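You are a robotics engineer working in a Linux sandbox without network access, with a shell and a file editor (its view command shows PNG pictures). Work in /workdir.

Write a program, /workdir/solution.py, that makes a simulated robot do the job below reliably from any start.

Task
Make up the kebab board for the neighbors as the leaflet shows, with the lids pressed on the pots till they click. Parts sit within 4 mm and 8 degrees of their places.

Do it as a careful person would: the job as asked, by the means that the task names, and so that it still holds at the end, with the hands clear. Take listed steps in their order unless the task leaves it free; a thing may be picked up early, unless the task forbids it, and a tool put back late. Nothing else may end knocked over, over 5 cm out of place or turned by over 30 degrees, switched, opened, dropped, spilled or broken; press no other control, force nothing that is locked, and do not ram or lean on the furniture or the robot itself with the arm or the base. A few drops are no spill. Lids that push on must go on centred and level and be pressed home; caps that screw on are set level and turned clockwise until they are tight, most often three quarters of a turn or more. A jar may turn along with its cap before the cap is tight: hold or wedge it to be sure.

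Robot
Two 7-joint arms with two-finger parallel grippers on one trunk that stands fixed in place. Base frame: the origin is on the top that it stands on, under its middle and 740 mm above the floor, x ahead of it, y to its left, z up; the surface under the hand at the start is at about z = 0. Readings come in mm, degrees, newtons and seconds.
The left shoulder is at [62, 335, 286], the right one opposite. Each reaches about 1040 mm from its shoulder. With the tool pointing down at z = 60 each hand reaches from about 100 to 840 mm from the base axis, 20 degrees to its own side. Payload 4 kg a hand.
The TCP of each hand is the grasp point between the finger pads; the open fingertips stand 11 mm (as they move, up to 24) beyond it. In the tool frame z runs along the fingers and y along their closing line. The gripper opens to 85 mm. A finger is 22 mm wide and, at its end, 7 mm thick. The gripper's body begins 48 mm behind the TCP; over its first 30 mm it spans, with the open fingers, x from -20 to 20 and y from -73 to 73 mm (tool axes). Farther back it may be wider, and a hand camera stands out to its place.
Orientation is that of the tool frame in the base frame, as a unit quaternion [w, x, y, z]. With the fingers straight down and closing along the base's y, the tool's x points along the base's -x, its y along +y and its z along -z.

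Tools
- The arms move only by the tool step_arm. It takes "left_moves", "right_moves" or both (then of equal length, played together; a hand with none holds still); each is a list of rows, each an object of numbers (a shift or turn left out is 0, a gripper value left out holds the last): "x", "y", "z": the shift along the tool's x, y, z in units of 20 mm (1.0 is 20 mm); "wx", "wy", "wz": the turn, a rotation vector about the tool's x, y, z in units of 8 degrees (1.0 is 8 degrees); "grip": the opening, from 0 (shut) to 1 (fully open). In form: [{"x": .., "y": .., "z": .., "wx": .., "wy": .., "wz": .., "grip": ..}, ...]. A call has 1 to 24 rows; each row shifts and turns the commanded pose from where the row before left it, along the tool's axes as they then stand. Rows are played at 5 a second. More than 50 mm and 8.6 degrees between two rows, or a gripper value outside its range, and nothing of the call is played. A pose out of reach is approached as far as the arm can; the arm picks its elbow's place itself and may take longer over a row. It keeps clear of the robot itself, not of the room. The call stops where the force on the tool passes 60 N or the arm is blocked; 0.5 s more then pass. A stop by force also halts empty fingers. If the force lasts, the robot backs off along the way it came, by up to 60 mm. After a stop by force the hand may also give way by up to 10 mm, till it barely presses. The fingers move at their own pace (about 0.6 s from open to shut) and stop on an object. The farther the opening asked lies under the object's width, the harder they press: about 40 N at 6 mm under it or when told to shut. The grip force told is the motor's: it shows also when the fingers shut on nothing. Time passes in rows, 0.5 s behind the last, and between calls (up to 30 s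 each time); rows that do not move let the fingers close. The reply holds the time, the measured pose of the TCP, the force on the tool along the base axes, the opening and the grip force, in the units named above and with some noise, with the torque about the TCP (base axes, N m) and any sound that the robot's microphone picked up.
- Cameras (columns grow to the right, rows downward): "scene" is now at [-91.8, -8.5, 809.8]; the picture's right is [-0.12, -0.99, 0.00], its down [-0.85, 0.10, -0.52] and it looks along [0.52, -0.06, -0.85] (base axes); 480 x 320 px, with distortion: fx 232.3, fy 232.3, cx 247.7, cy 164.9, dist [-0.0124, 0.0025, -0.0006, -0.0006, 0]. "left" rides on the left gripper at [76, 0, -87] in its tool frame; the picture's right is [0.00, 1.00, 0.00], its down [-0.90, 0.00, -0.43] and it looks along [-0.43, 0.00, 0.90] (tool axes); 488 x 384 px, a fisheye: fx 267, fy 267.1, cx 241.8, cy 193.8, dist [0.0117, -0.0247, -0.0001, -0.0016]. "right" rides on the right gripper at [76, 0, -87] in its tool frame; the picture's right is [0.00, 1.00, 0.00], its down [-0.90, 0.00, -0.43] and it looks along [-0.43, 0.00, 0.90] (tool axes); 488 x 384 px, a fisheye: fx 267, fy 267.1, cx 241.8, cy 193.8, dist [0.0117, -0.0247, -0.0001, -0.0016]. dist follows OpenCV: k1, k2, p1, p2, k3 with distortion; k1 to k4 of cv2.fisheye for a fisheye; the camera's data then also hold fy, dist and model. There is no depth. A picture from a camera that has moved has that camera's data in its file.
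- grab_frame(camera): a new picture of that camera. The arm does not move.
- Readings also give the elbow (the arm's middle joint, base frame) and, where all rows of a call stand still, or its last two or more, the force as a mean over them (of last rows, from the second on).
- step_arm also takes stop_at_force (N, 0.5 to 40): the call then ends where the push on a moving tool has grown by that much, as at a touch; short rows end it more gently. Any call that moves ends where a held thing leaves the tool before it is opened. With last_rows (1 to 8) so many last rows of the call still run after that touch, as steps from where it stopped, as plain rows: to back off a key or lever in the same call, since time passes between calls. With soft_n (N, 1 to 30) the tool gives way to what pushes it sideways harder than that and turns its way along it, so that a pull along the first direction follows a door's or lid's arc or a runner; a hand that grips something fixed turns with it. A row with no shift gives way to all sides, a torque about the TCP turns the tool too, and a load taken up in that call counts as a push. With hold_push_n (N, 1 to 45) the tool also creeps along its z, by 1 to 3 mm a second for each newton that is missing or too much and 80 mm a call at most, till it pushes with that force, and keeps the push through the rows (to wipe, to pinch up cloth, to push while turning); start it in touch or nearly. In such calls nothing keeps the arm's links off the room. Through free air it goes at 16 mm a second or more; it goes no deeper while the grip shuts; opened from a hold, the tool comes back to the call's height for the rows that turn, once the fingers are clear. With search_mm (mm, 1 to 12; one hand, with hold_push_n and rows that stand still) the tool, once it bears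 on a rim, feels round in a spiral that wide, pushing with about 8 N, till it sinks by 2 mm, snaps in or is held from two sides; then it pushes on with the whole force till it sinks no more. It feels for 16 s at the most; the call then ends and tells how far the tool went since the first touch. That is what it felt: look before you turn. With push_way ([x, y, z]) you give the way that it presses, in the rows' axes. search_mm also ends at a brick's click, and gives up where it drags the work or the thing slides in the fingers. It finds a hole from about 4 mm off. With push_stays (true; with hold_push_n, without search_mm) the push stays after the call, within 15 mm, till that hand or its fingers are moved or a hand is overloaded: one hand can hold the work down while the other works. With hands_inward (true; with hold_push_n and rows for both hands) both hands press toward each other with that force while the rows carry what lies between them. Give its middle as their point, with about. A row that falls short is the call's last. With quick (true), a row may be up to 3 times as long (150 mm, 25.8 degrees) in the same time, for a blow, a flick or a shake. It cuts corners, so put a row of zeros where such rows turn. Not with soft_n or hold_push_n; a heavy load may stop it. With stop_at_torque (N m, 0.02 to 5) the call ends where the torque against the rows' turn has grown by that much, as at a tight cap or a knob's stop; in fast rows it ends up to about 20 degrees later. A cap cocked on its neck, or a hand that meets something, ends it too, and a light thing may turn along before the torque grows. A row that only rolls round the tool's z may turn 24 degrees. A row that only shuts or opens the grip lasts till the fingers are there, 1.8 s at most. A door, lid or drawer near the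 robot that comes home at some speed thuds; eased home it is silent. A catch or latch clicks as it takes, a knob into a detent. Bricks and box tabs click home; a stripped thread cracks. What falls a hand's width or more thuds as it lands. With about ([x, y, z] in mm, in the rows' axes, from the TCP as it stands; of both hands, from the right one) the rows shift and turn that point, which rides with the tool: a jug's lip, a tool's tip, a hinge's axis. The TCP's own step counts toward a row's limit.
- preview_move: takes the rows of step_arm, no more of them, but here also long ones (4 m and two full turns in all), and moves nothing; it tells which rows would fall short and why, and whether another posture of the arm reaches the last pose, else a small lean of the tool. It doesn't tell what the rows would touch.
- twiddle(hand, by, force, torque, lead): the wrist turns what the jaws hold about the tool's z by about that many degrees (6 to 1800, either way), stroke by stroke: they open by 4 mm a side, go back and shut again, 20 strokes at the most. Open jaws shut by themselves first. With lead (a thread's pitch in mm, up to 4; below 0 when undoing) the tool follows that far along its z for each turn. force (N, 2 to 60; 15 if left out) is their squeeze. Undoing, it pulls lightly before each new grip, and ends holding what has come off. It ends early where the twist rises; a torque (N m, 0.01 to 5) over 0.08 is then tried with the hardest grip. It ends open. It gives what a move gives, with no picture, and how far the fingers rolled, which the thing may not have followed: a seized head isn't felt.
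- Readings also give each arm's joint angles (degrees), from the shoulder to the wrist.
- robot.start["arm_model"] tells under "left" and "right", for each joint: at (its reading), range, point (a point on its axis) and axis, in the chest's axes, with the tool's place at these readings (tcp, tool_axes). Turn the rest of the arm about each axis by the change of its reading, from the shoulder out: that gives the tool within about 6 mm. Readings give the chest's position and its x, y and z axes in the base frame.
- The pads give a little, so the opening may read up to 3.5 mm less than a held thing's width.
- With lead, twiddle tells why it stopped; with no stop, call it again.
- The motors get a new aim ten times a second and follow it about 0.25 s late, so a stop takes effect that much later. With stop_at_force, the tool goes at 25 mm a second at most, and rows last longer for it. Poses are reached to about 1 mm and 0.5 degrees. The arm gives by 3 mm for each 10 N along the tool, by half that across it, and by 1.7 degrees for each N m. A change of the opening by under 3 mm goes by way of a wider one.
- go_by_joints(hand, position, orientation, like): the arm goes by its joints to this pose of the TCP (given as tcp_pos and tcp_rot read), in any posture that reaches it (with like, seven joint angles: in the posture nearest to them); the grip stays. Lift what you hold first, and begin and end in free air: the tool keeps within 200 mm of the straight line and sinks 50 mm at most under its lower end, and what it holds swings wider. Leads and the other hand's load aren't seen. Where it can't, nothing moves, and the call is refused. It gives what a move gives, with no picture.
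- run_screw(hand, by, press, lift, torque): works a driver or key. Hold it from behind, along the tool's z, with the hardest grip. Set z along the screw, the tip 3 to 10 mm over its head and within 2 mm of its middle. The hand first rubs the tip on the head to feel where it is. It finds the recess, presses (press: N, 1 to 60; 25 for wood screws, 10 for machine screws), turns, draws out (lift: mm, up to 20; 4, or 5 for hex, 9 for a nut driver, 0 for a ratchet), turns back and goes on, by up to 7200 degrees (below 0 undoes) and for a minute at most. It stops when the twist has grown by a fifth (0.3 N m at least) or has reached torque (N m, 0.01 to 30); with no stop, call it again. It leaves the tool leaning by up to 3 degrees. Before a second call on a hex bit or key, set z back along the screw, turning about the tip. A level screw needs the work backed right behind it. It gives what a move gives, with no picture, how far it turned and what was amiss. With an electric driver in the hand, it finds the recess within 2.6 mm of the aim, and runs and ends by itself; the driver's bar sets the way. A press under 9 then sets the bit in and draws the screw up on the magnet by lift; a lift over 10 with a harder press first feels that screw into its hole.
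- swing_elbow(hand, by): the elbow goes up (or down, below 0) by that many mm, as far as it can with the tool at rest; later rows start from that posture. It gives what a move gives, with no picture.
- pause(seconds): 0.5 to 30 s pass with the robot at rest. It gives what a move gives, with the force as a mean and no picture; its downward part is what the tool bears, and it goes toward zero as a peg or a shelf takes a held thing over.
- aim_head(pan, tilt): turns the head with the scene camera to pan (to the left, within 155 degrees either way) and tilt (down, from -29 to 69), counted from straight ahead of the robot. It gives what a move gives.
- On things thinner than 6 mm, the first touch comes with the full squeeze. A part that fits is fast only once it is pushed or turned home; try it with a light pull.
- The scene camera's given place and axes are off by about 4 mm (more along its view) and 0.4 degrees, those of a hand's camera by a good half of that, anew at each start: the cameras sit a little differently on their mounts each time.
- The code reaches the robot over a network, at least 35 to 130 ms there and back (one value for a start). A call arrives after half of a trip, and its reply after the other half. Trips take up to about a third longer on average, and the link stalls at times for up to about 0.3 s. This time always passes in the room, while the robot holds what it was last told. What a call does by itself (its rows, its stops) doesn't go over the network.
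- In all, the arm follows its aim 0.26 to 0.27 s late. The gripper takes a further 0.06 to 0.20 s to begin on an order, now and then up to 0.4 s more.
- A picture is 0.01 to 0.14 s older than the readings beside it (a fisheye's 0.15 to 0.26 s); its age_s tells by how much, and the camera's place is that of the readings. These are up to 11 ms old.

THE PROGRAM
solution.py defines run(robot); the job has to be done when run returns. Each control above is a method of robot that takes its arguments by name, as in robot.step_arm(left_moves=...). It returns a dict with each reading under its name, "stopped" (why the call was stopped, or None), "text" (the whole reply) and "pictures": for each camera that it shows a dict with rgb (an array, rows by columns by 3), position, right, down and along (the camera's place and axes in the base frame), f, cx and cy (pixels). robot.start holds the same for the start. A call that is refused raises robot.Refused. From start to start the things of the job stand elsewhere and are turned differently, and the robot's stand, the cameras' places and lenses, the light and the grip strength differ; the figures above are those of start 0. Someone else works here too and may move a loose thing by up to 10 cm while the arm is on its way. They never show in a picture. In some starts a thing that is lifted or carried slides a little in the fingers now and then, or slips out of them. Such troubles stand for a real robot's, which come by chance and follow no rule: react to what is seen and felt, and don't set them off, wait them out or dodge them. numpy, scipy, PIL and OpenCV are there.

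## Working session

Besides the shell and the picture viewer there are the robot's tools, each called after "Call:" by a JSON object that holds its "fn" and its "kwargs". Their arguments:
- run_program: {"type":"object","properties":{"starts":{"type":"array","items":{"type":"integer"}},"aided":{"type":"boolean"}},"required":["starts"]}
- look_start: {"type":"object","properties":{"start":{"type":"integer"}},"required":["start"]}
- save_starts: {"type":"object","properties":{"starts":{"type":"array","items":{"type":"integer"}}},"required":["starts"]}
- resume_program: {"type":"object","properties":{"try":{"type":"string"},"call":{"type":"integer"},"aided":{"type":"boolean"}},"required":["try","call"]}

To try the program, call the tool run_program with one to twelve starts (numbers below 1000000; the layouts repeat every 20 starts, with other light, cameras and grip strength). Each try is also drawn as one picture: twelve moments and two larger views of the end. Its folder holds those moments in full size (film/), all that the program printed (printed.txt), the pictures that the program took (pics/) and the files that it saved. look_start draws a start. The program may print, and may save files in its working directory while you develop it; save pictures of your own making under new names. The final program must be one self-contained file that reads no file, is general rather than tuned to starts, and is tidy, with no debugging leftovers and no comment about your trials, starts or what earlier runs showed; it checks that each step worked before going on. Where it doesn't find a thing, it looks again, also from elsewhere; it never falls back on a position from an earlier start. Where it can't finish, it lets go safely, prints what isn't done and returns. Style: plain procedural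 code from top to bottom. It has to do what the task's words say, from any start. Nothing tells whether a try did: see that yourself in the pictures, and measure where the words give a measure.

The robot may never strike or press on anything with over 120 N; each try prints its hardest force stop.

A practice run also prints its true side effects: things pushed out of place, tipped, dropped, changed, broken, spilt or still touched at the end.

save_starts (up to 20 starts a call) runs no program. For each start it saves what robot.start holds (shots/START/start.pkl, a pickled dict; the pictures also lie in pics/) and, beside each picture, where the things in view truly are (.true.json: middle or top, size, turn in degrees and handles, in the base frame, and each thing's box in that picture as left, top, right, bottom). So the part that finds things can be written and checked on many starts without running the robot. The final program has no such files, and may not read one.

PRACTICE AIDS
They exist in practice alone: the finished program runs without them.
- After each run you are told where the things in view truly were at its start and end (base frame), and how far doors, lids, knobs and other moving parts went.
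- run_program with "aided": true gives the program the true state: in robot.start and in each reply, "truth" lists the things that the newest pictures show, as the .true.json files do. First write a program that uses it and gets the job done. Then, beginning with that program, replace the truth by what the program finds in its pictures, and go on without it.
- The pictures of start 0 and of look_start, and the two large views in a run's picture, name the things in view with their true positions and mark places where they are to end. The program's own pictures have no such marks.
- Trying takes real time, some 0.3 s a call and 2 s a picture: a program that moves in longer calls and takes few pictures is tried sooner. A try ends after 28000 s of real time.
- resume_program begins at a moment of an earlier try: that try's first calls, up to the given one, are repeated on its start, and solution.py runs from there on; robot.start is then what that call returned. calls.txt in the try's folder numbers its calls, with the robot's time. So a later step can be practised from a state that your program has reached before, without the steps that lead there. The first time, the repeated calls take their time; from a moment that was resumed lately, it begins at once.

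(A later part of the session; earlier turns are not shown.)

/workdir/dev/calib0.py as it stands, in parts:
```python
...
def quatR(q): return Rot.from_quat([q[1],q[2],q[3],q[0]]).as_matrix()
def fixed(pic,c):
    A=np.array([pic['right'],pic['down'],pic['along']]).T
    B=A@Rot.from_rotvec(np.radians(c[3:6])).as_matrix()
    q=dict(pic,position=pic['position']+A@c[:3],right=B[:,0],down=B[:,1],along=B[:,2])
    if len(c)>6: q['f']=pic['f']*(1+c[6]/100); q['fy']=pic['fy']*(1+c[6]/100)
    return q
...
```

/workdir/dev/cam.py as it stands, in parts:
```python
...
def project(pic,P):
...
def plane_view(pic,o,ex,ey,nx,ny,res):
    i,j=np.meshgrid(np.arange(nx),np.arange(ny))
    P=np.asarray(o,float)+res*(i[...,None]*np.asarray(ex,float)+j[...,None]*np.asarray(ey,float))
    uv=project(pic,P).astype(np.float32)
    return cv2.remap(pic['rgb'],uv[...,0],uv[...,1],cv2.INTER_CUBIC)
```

View /workdir/out/a.png

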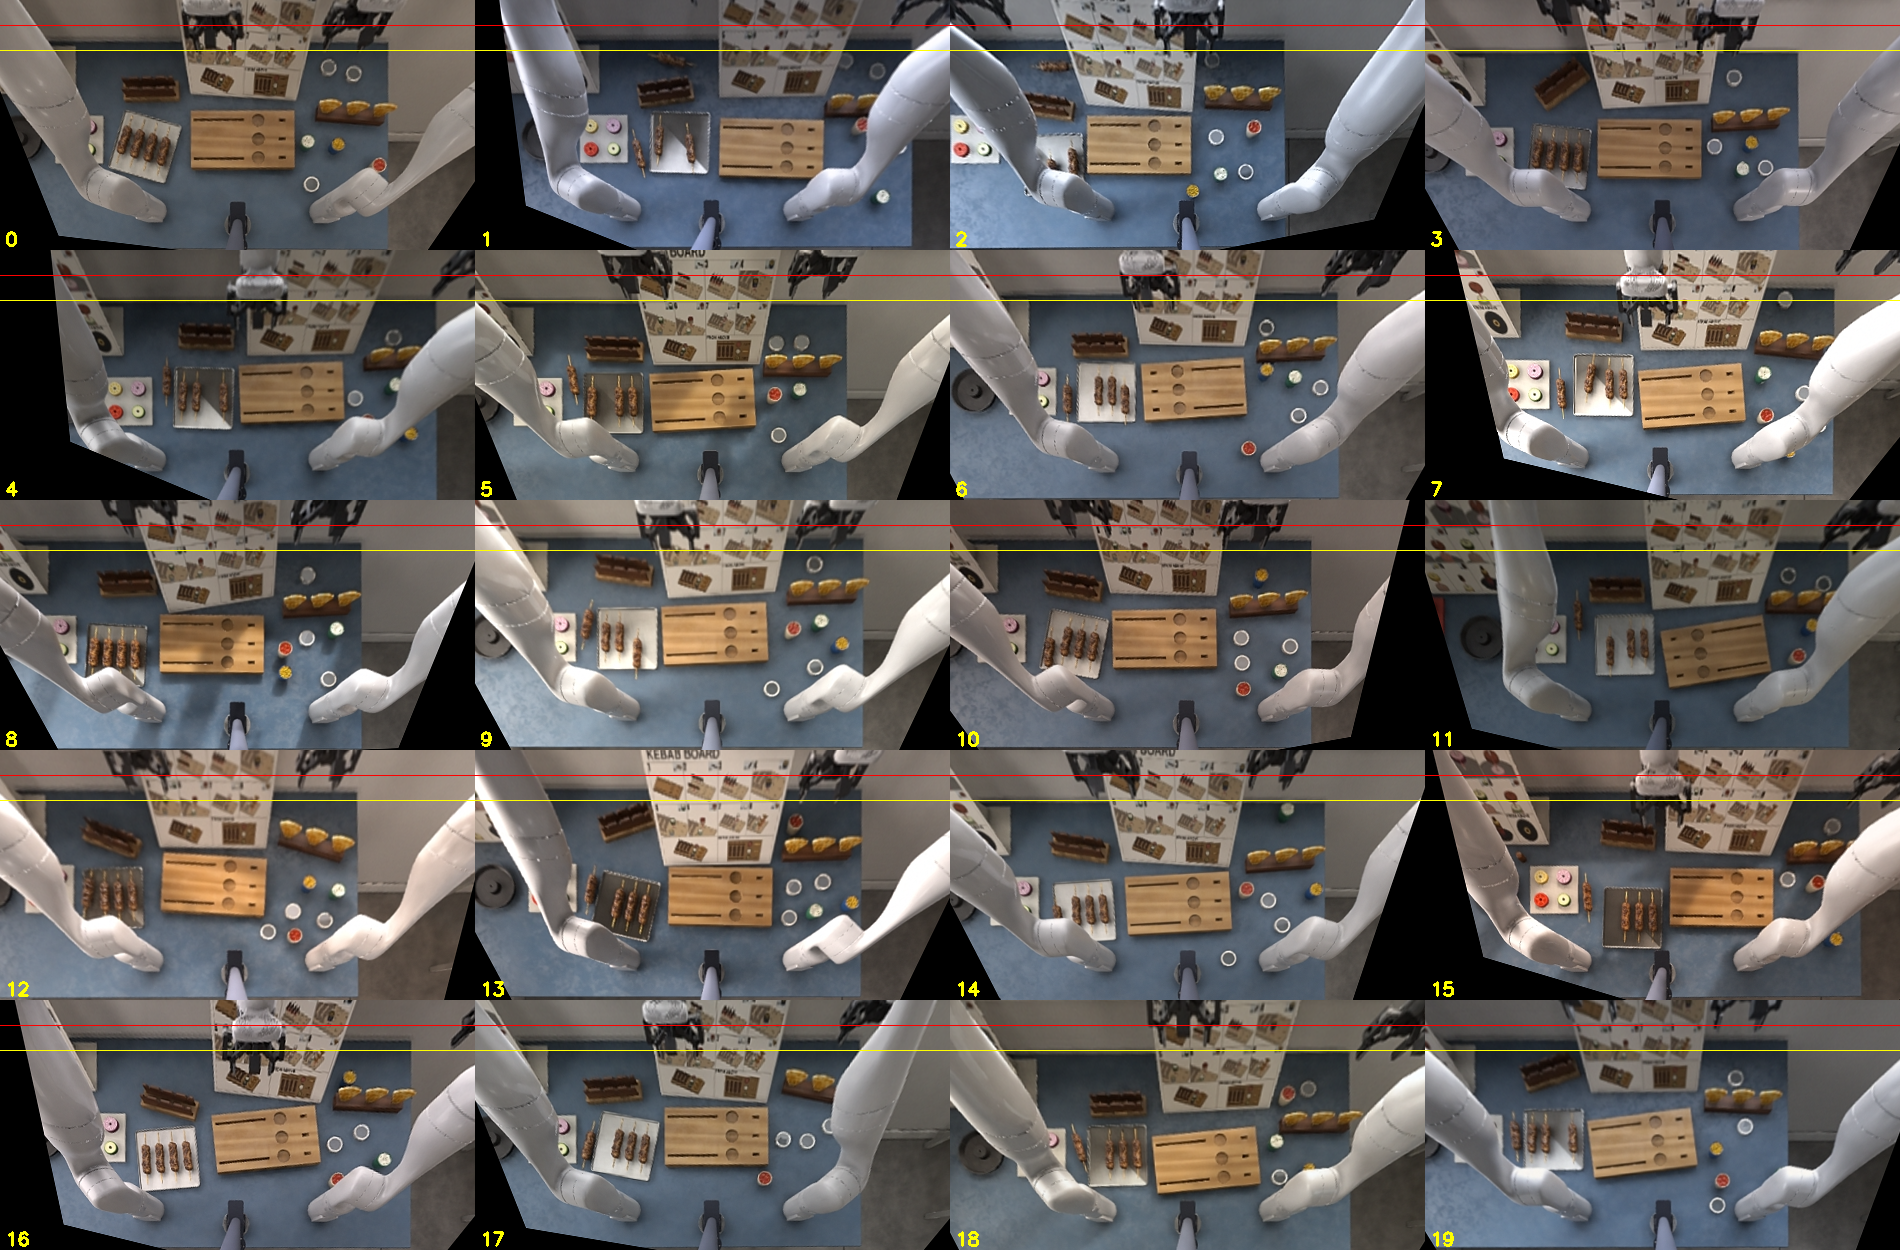

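```bash
cd /workdir; cat > dev/t6.py <<'E'
exec(open('dev/calib0.py').read())
AN=np.array([[0,1,0],[-0.9026,0,-0.4305],[-0.4305,0,0.9026]]).T
C={'left':np.array([0.92,-0.02,-0.6,-0.37,0.41,0.25]),'right':np.array([2.85,-1.44,1.2,-0.02,-0.19,-0.19])}
def L(n,h):
    d=pickle.load(open(f'runs/004_start0/{n}.pkl','rb')); R=quatR(d['r'][h+'_tcp_rot']); A=R@AN
    return fixed(dict(d['pic'],position=d['r'][h+'_tcp_pos']+R@[76,0,-87],right=A[:,0],down=A[:,1],along=A[:,2]),C[h])
def view(pic,o,ex,ey,hu,hv,s=4):
    U,V=np.meshgrid(np.arange(-hu,hu,1/s),np.arange(hv,-hv,-1/s))
    uv=project(pic,np.array(o)+U[...,None]*np.array(ex)+V[...,None]*np.array(ey)).astype(np.float32)
    im=cv2.remap(pic['rgb'],uv[...,0],uv[...,1],cv2.INTER_CUBIC); im=(255*(im/255.)**0.7).astype(np.uint8)
    for u in range(-hu//10*10,hu,10):
        for v in range(-hv//10*10,hv,10): cv2.circle(im,((u+hu)*s,(hv-v)*s),2 if u*v==0 else 1,(0,255,255),-1)
    return im
d=lambda a:[np.cos(np.radians(a)),np.sin(np.radians(a)),0]
a=view(L('rest0','left'),[505,342,31],d(-88),[0,0,1],120,40)
b=view(L('keb1','left'),[304,344,17.5],d(-15),d(75),120,40)
c=view(L('pita0','right'),[431.5,-436.7,47.5],d(-94),[0,0,1],60,50)
e=view(L('lid0','right'),[604,-454,10],d(-90),d(0),60,50)
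f=view(L('pot0','right'),[320,-265,42],d(-90),d(0),60,50)
g=view(L('pot0','right'),[309,-379,21],d(-15),[0,0,1],60,50)
i=view(L('rest1','left'),[529,342.5,20],d(-88),d(2),120,50)
j=view(L('pita1','right'),[436,-437,28],d(-94),d(-4),160,34,3)[:204]
j=np.vstack([j,np.zeros((400-len(j),960,3),np.uint8)])
cv2.imwrite('out/a.png',np.vstack([np.hstack([a,b]),np.hstack([c,e,f,g]),np.hstack([i,j])])[:,:,::-1])
ims=[]
import json
for s in range(20):
    st=pickle.load(open(f'shots/{s}/start.pkl','rb'))
    B=[t for t in json.load(open(f'shots/{s}/pics/000_scene.true.json'))['things'] if 'board' in t['name']][0]['centre']
    ims.append(plane_view(st['pictures']['right'],(B[0]+330,B[1]+70,30),(0,-1,0),(-1,0,0),300,180,1))
cv2.imwrite('out/b.png',np.vstack([np.hstack(ims[i:i+5]) for i in range(0,20,5)])[:,:,::-1])
E
python3 dev/t6.py
```

```text
(no output)
```

View /workdir/out/a.png

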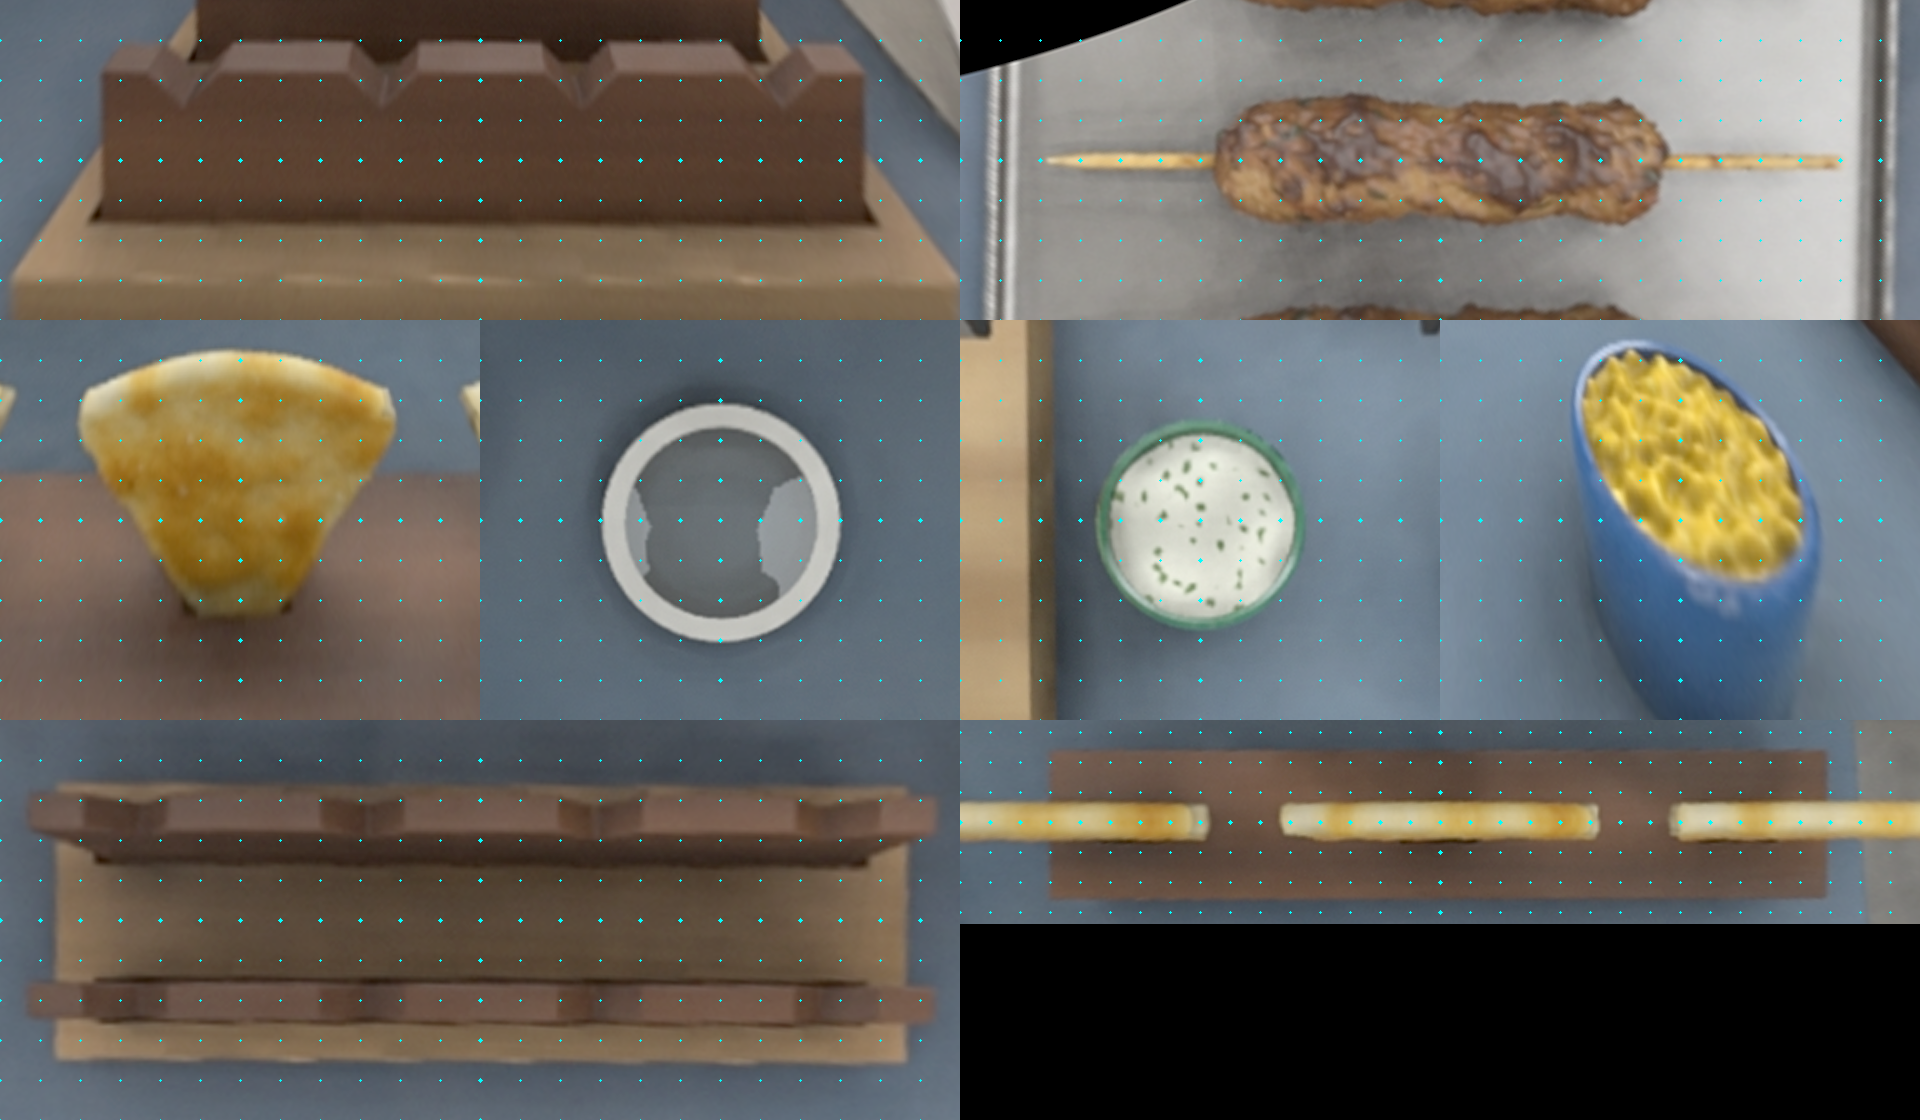

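View /workdir/out/b.png

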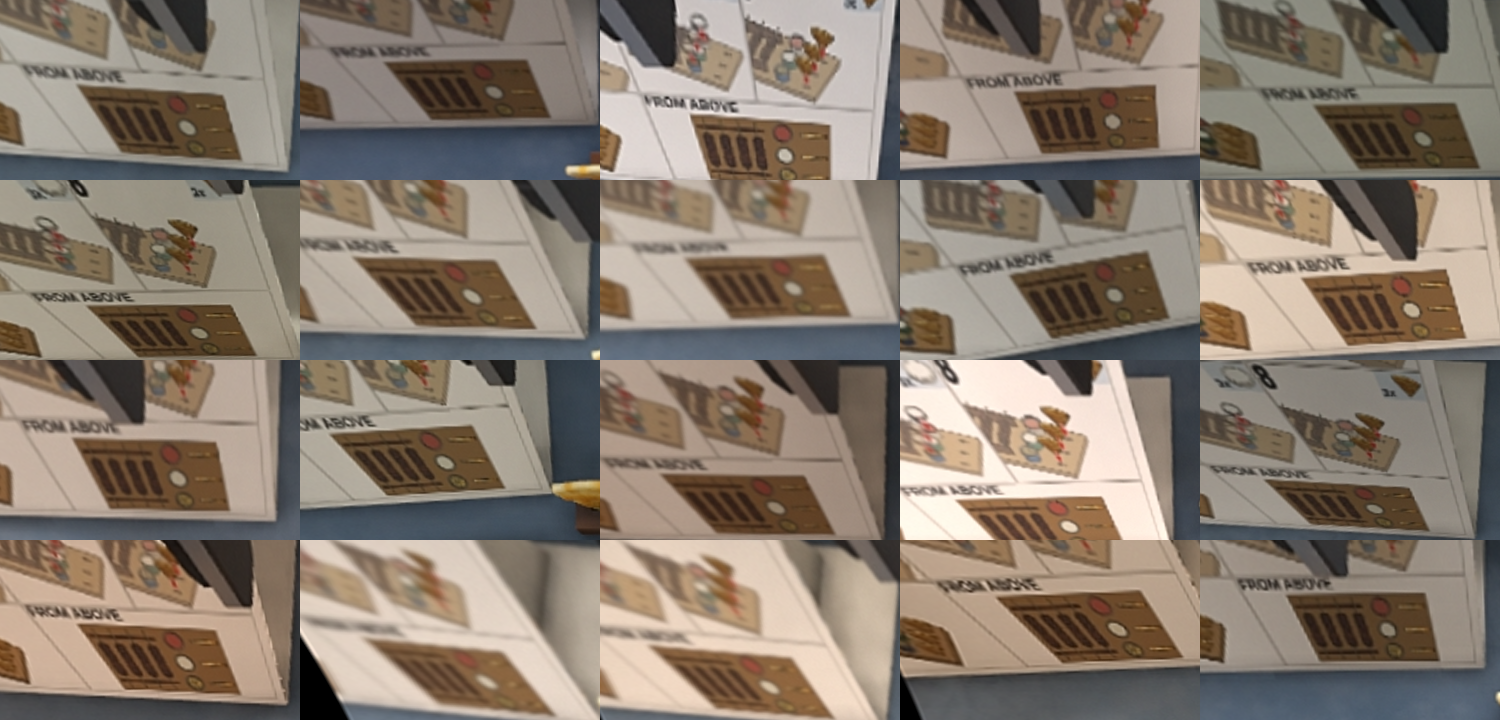

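```bash
cd /workdir; cat > dev/t7.py <<'E'
exec(open('dev/calib0.py').read())
for n in ['kebheld0','kebover0','kebin0','kebheld1','kebheld2','kebin3','potheld0','lidheld0','pitain2']:
    d=pickle.load(open(f'runs/006_start0/{n}.pkl','rb'))
    print(n,[(t['name'][:5],t['centre'],t['tilt']) for t in d['truth'] if n[:3] in t['name']])
AN=np.array([[0,1,0],[-0.9026,0,-0.4305],[-0.4305,0,0.9026]]).T
def blocks(gap):
    tip=np.interp(gap,[0,30,45,60,72,85],[23.9,23.6,21.9,19,15.6,10.9]); g=gap/2
    out=[]
    for s in (-1,1):
        for x,yz in ((11,[(g,tip),(g+7.5,tip),(g+15,tip-20),(g+15,tip-42),(g,tip-42)]),(19,[(g+1,tip-41),(g+13,tip-40),(g+30,tip-47),(66,tip-84),(66,-100),(7,-100),(7,-76)])):
            out.append(np.array([(a*x,s*y,z) for a in (-1,1) for y,z in yz]))
    out.append(np.array([(x,y,z) for x in (-36,36) for y in (-30,30) for z in (-70,-100)]))
    return out
ims=[]
for g in (85,60,30,8):
    d=pickle.load(open(f'runs/005_start0/leftgap{g}.pkl','rb')); 
    pic=fixed(dict(d['pic'],position=np.array([76,0,-87.]),right=AN[:,0],down=AN[:,1],along=AN[:,2]),np.array([0.92,-0.02,-0.6,-0.37,0.41,0.25]))
    im=cv2.resize((255*(pic['rgb']/255.)**0.6).astype(np.uint8),None,fx=2,fy=2)
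    for b in blocks(g):
        P=(b[:,None]+(b[None]-b[:,None])*np.linspace(0,1,4)[:,None,None,None]).reshape(-1,3)
        cv2.polylines(im,[cv2.convexHull((project(pic,P)*2+.5).astype(np.int32))],True,(0,255,0))
    ims.append(im[380:][::-1,::-1])
cv2.imwrite('out/a.png',np.vstack([np.hstack(ims[:2]),np.hstack(ims[2:])])[:,:,::-1])
E
python3 dev/t7.py
```

```text
kebheld0 [('lamb ', [333.0, 444.0, 138.0], 1), ('lamb ', [319.0, 395.0, 17.0], 0), ('lamb ', [304.0, 344.0, 17.0], 0), ('lamb ', [290.0, 293.0, 17.0], 0)]
kebover0 [('lamb ', [333.0, 1.0, 77.0], 1), ('lamb ', [319.0, 395.0, 17.0], 0), ('lamb ', [304.0, 344.0, 17.0], 0), ('lamb ', [290.0, 293.0, 17.0], 0)]
kebin0 [('lamb ', [334.0, 0.0, 56.0], 1), ('lamb ', [319.0, 395.0, 17.0], 0), ('lamb ', [304.0, 344.0, 17.0], 0), ('lamb ', [290.0, 293.0, 17.0], 0)]
kebheld1 [('lamb ', [334.0, 0.0, 56.0], 1), ('lamb ', [320.0, 395.0, 139.0], 1), ('lamb ', [304.0, 343.0, 17.0], 0), ('lamb ', [289.0, 292.0, 17.0], 0)]
kebheld2 [('lamb ', [334.0, 0.0, 56.0], 1), ('lamb ', [335.0, 50.0, 56.0], 1), ('lamb ', [305.0, 344.0, 138.0], 1), ('lamb ', [289.0, 292.0, 17.0], 0)]
kebin3 [('lamb ', [334.0, 0.0, 56.0], 1), ('lamb ', [335.0, 50.0, 56.0], 1), ('lamb ', [334.0, 100.0, 56.0], 1), ('lamb ', [332.0, 149.0, 56.0], 1)]
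potheld0 [('rice ', [309.0, -381.0, 129.0], 0), ('tzatz', [320.0, -265.0, 21.0], 0), ('haris', [230.0, -535.0, 21.0], 0), ('pot l', [604.0, -454.0, 5.0], 0), ('pot l', [629.0, -356.0, 5.0], 0), ('pot l', [166.0, -290.0, 5.0], 0)]
lidheld0 [('pot l', [604.0, -453.0, 134.0], 1), ('pot l', [629.0, -356.0, 5.0], 0), ('pot l', [166.0, -290.0, 5.0], 0)]
pitain2 [('toast', [407.0, -169.0, 47.0], 0), ('toast', [336.0, -170.0, 47.0], 0), ('toast', [262.0, -170.0, 47.0], 0)]
```

View /workdir/out/a.png

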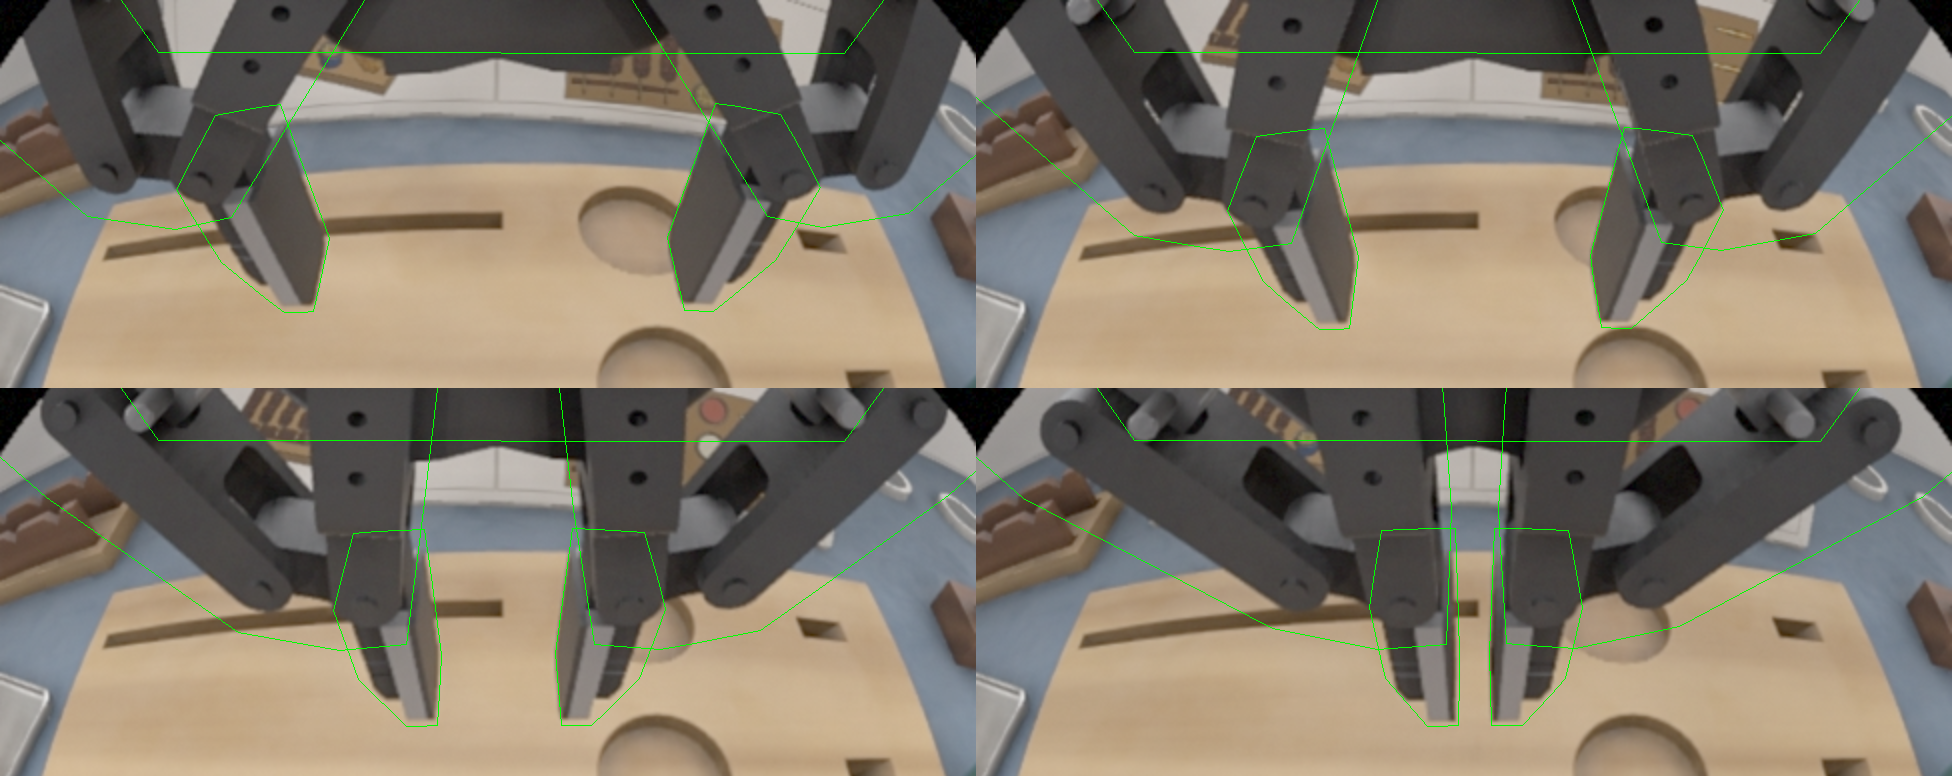

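```bash
cd /workdir; ls; ls dev runs out | head -100; cat dev/cam.py; cat dev/base.py
```

```text
dev
out
pics
runs
shots
solution.py
start0
dev:
base.py
calib0.py
cam.py
sheet.py
show.py
t1.py
t2.py
t3.py
t4.py
t5.py
t6.py
t7.py

out:
a.png
b.png
sheet_left_0.png
sheet_left_1.png
sheet_left_2.png
sheet_left_3.png
sheet_left_4.png
sheet_right_0.png
sheet_right_1.png
sheet_right_2.png
sheet_right_3.png
sheet_right_4.png
sheet_scene_0.png
sheet_scene_1.png
sheet_scene_2.png
sheet_scene_3.png
sheet_scene_4.png

runs:
002_start1
003_start0
004_start0
005_start0
006_start0
import numpy as np, cv2
def project(pic,P):
    P=np.asarray(P,float); d=P-np.asarray(pic['position'])
    x=d@np.asarray(pic['right']); y=d@np.asarray(pic['down']); z=d@np.asarray(pic['along'])
    k=pic['dist']
    if pic['model']=='fisheye':
        r=np.hypot(x,y)+1e-9; t=np.arctan2(r,z); t2=t*t
        s=t*(1+t2*(k[0]+t2*(k[1]+t2*(k[2]+t2*k[3]))))/r
        s=np.where(t>1.4,1e3,s)
        u,v=x*s,y*s
    else:
        z=np.maximum(z,1e-3); x=x/z;y=y/z;r2=x*x+y*y
        s=1+r2*(k[0]+r2*(k[1]+r2*k[4]))
        u=x*s+2*k[2]*x*y+k[3]*(r2+2*x*x); v=y*s+k[2]*(r2+2*y*y)+2*k[3]*x*y
    return np.stack([pic['cx']+pic['f']*u,pic['cy']+pic['fy']*v],-1)
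def rays(pic,uv):
    uv=np.asarray(uv,float); k=pic['dist']
    u=(uv[...,0]-pic['cx'])/pic['f']; v=(uv[...,1]-pic['cy'])/pic['fy']
    if pic['model']=='fisheye':
        rd=np.hypot(u,v)+1e-9; t=rd.copy()
        for _ in range(10):
            t2=t*t; t=rd/(1+t2*(k[0]+t2*(k[1]+t2*(k[2]+t2*k[3]))))
        x,y,z=u/rd*np.sin(t),v/rd*np.sin(t),np.cos(t)
    else:
        x,y=u.copy(),v.copy()
        for _ in range(10):
            r2=x*x+y*y; s=1+r2*(k[0]+r2*(k[1]+r2*k[4]))
            x,y=(u-2*k[2]*x*y-k[3]*(r2+2*x*x))/s,(v-k[2]*(r2+2*y*y)-2*k[3]*x*y)/s
        z=np.ones_like(x)
    d=x[...,None]*np.asarray(pic['right'])+y[...,None]*np.asarray(pic['down'])+z[...,None]*np.asarray(pic['along'])
    return d/np.linalg.norm(d,axis=-1,keepdims=True)
def onplane(pic,uv,z):
    d=rays(pic,uv); o=np.asarray(pic['position'])
    return o+d*((z-o[2])/d[...,2])[...,None]
def plane_view(pic,o,ex,ey,nx,ny,res):
    i,j=np.meshgrid(np.arange(nx),np.arange(ny))
    P=np.asarray(o,float)+res*(i[...,None]*np.asarray(ex,float)+j[...,None]*np.asarray(ey,float))
    uv=project(pic,P).astype(np.float32)
    return cv2.remap(pic['rgb'],uv[...,0],uv[...,1],cv2.INTER_CUBIC)
import numpy as np, cv2, pickle, os
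from scipy.spatial.transform import Rotation as Rot
np.set_printoptions(precision=2,suppress=True,linewidth=170)
S={}; CMD={}
def quatR(q): return Rot.from_quat([q[1],q[2],q[3],q[0]]).as_matrix()
def note(r):
    S['r']=r; return r
def pose(h):
    r=S['r']; return np.array(r[h+'_tcp_pos'],float),quatR(r[h+'_tcp_rot'])
def init(robot):
    S['robot']=robot; note(robot.start)
    for h in ('left','right'): CMD[h]=pose(h)
def down(yaw=0,tilt=0):
    R=np.array([[-1,0,0],[0,1,0],[0,0,-1.]])
    return Rot.from_euler('z',yaw,degrees=True).as_matrix()@Rot.from_euler('y',-tilt,degrees=True).as_matrix()@R
def rows_to(p0,R0,p1,R1,step=40,turn=8,grip=None):
    rv=Rot.from_matrix(R0.T@R1).as_rotvec()
    n=max(1,int(np.ceil(np.linalg.norm(p1-p0)/step)),int(np.ceil(np.degrees(np.linalg.norm(rv))/turn)))
    rows=[];R=R0
    for i in range(n):
        d=R.T@(p1-p0)/n/20; w=np.degrees(rv)/n/8
        row=dict(x=d[0],y=d[1],z=d[2],wx=w[0],wy=w[1],wz=w[2])
        row={k:float(v) for k,v in row.items()}
        if grip is not None: row['grip']=grip
        rows.append(row); R=R@Rot.from_rotvec(rv/n).as_matrix()
    return rows
def extra(r):
    return [l for l in r['text'].split('\n') if not l.startswith(('t:','left_','right_','chest','head','left joints allow','right joints allow'))]
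def move(h,p,R=None,step=40,grip=None,quiet=False,**kw):
    p0,R0=CMD[h]; p=np.array(p,float)
    if R is None: R=R0
    rows=rows_to(p0,R0,p,R,step=step,grip=grip)
    CMD[h]=(p,R)
    for i in range(0,len(rows),24):
        r=note(S['robot'].step_arm(**{h+'_moves':rows[i:i+24]},**kw))
        if r['stopped']: CMD[h]=pose(h); break
    p1,R1=pose(h)
    if not quiet: print(h,'t',r['t'],'to',p,'err',p1-p,np.degrees(Rot.from_matrix(R1@R.T).as_rotvec()),np.round(r[h+'_joint angles']).astype(int),'F',r[h+'_ft_force'],'gap',r[h+'_finger_gap'],r[h+'_grip_force'],*extra(r))
    return r
def fine(h,p,R=None,n=3):
    p=np.array(p,float)
    if R is None: R=CMD[h][1]
    move(h,p,R,quiet=True); E=[]
    for i in range(n+1):
        p1,R1=pose(h); E.append((np.round(p1-p,1).tolist(),round(float(np.degrees(Rot.from_matrix(R1@R.T).magnitude())),2)))
        if i<n: move(h,CMD[h][0]+p-p1,R@R1.T@CMD[h][1],quiet=True)
    print('fine',h,p,E)
def grip(h,gap):
    r=note(S['robot'].step_arm(**{h+'_moves':[dict(grip=gap/85)]}))
    print('grip',h,gap,'t',r['t'],r[h+'_finger_gap'],r[h+'_grip_force'],r[h+'_ft_force'],*extra(r)); return r
def snap(cam,name,wait=True):
    if wait: note(S['robot'].pause(seconds=0.5))
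    r=S['robot'].grab_frame(camera=cam)
    pic=r['pictures'][cam]
    pickle.dump(dict(pic=pic,truth=r.get('truth'),r={k:v for k,v in S['r'].items() if k!='pictures'}),open(name+'.pkl','wb'))
    return pic
```

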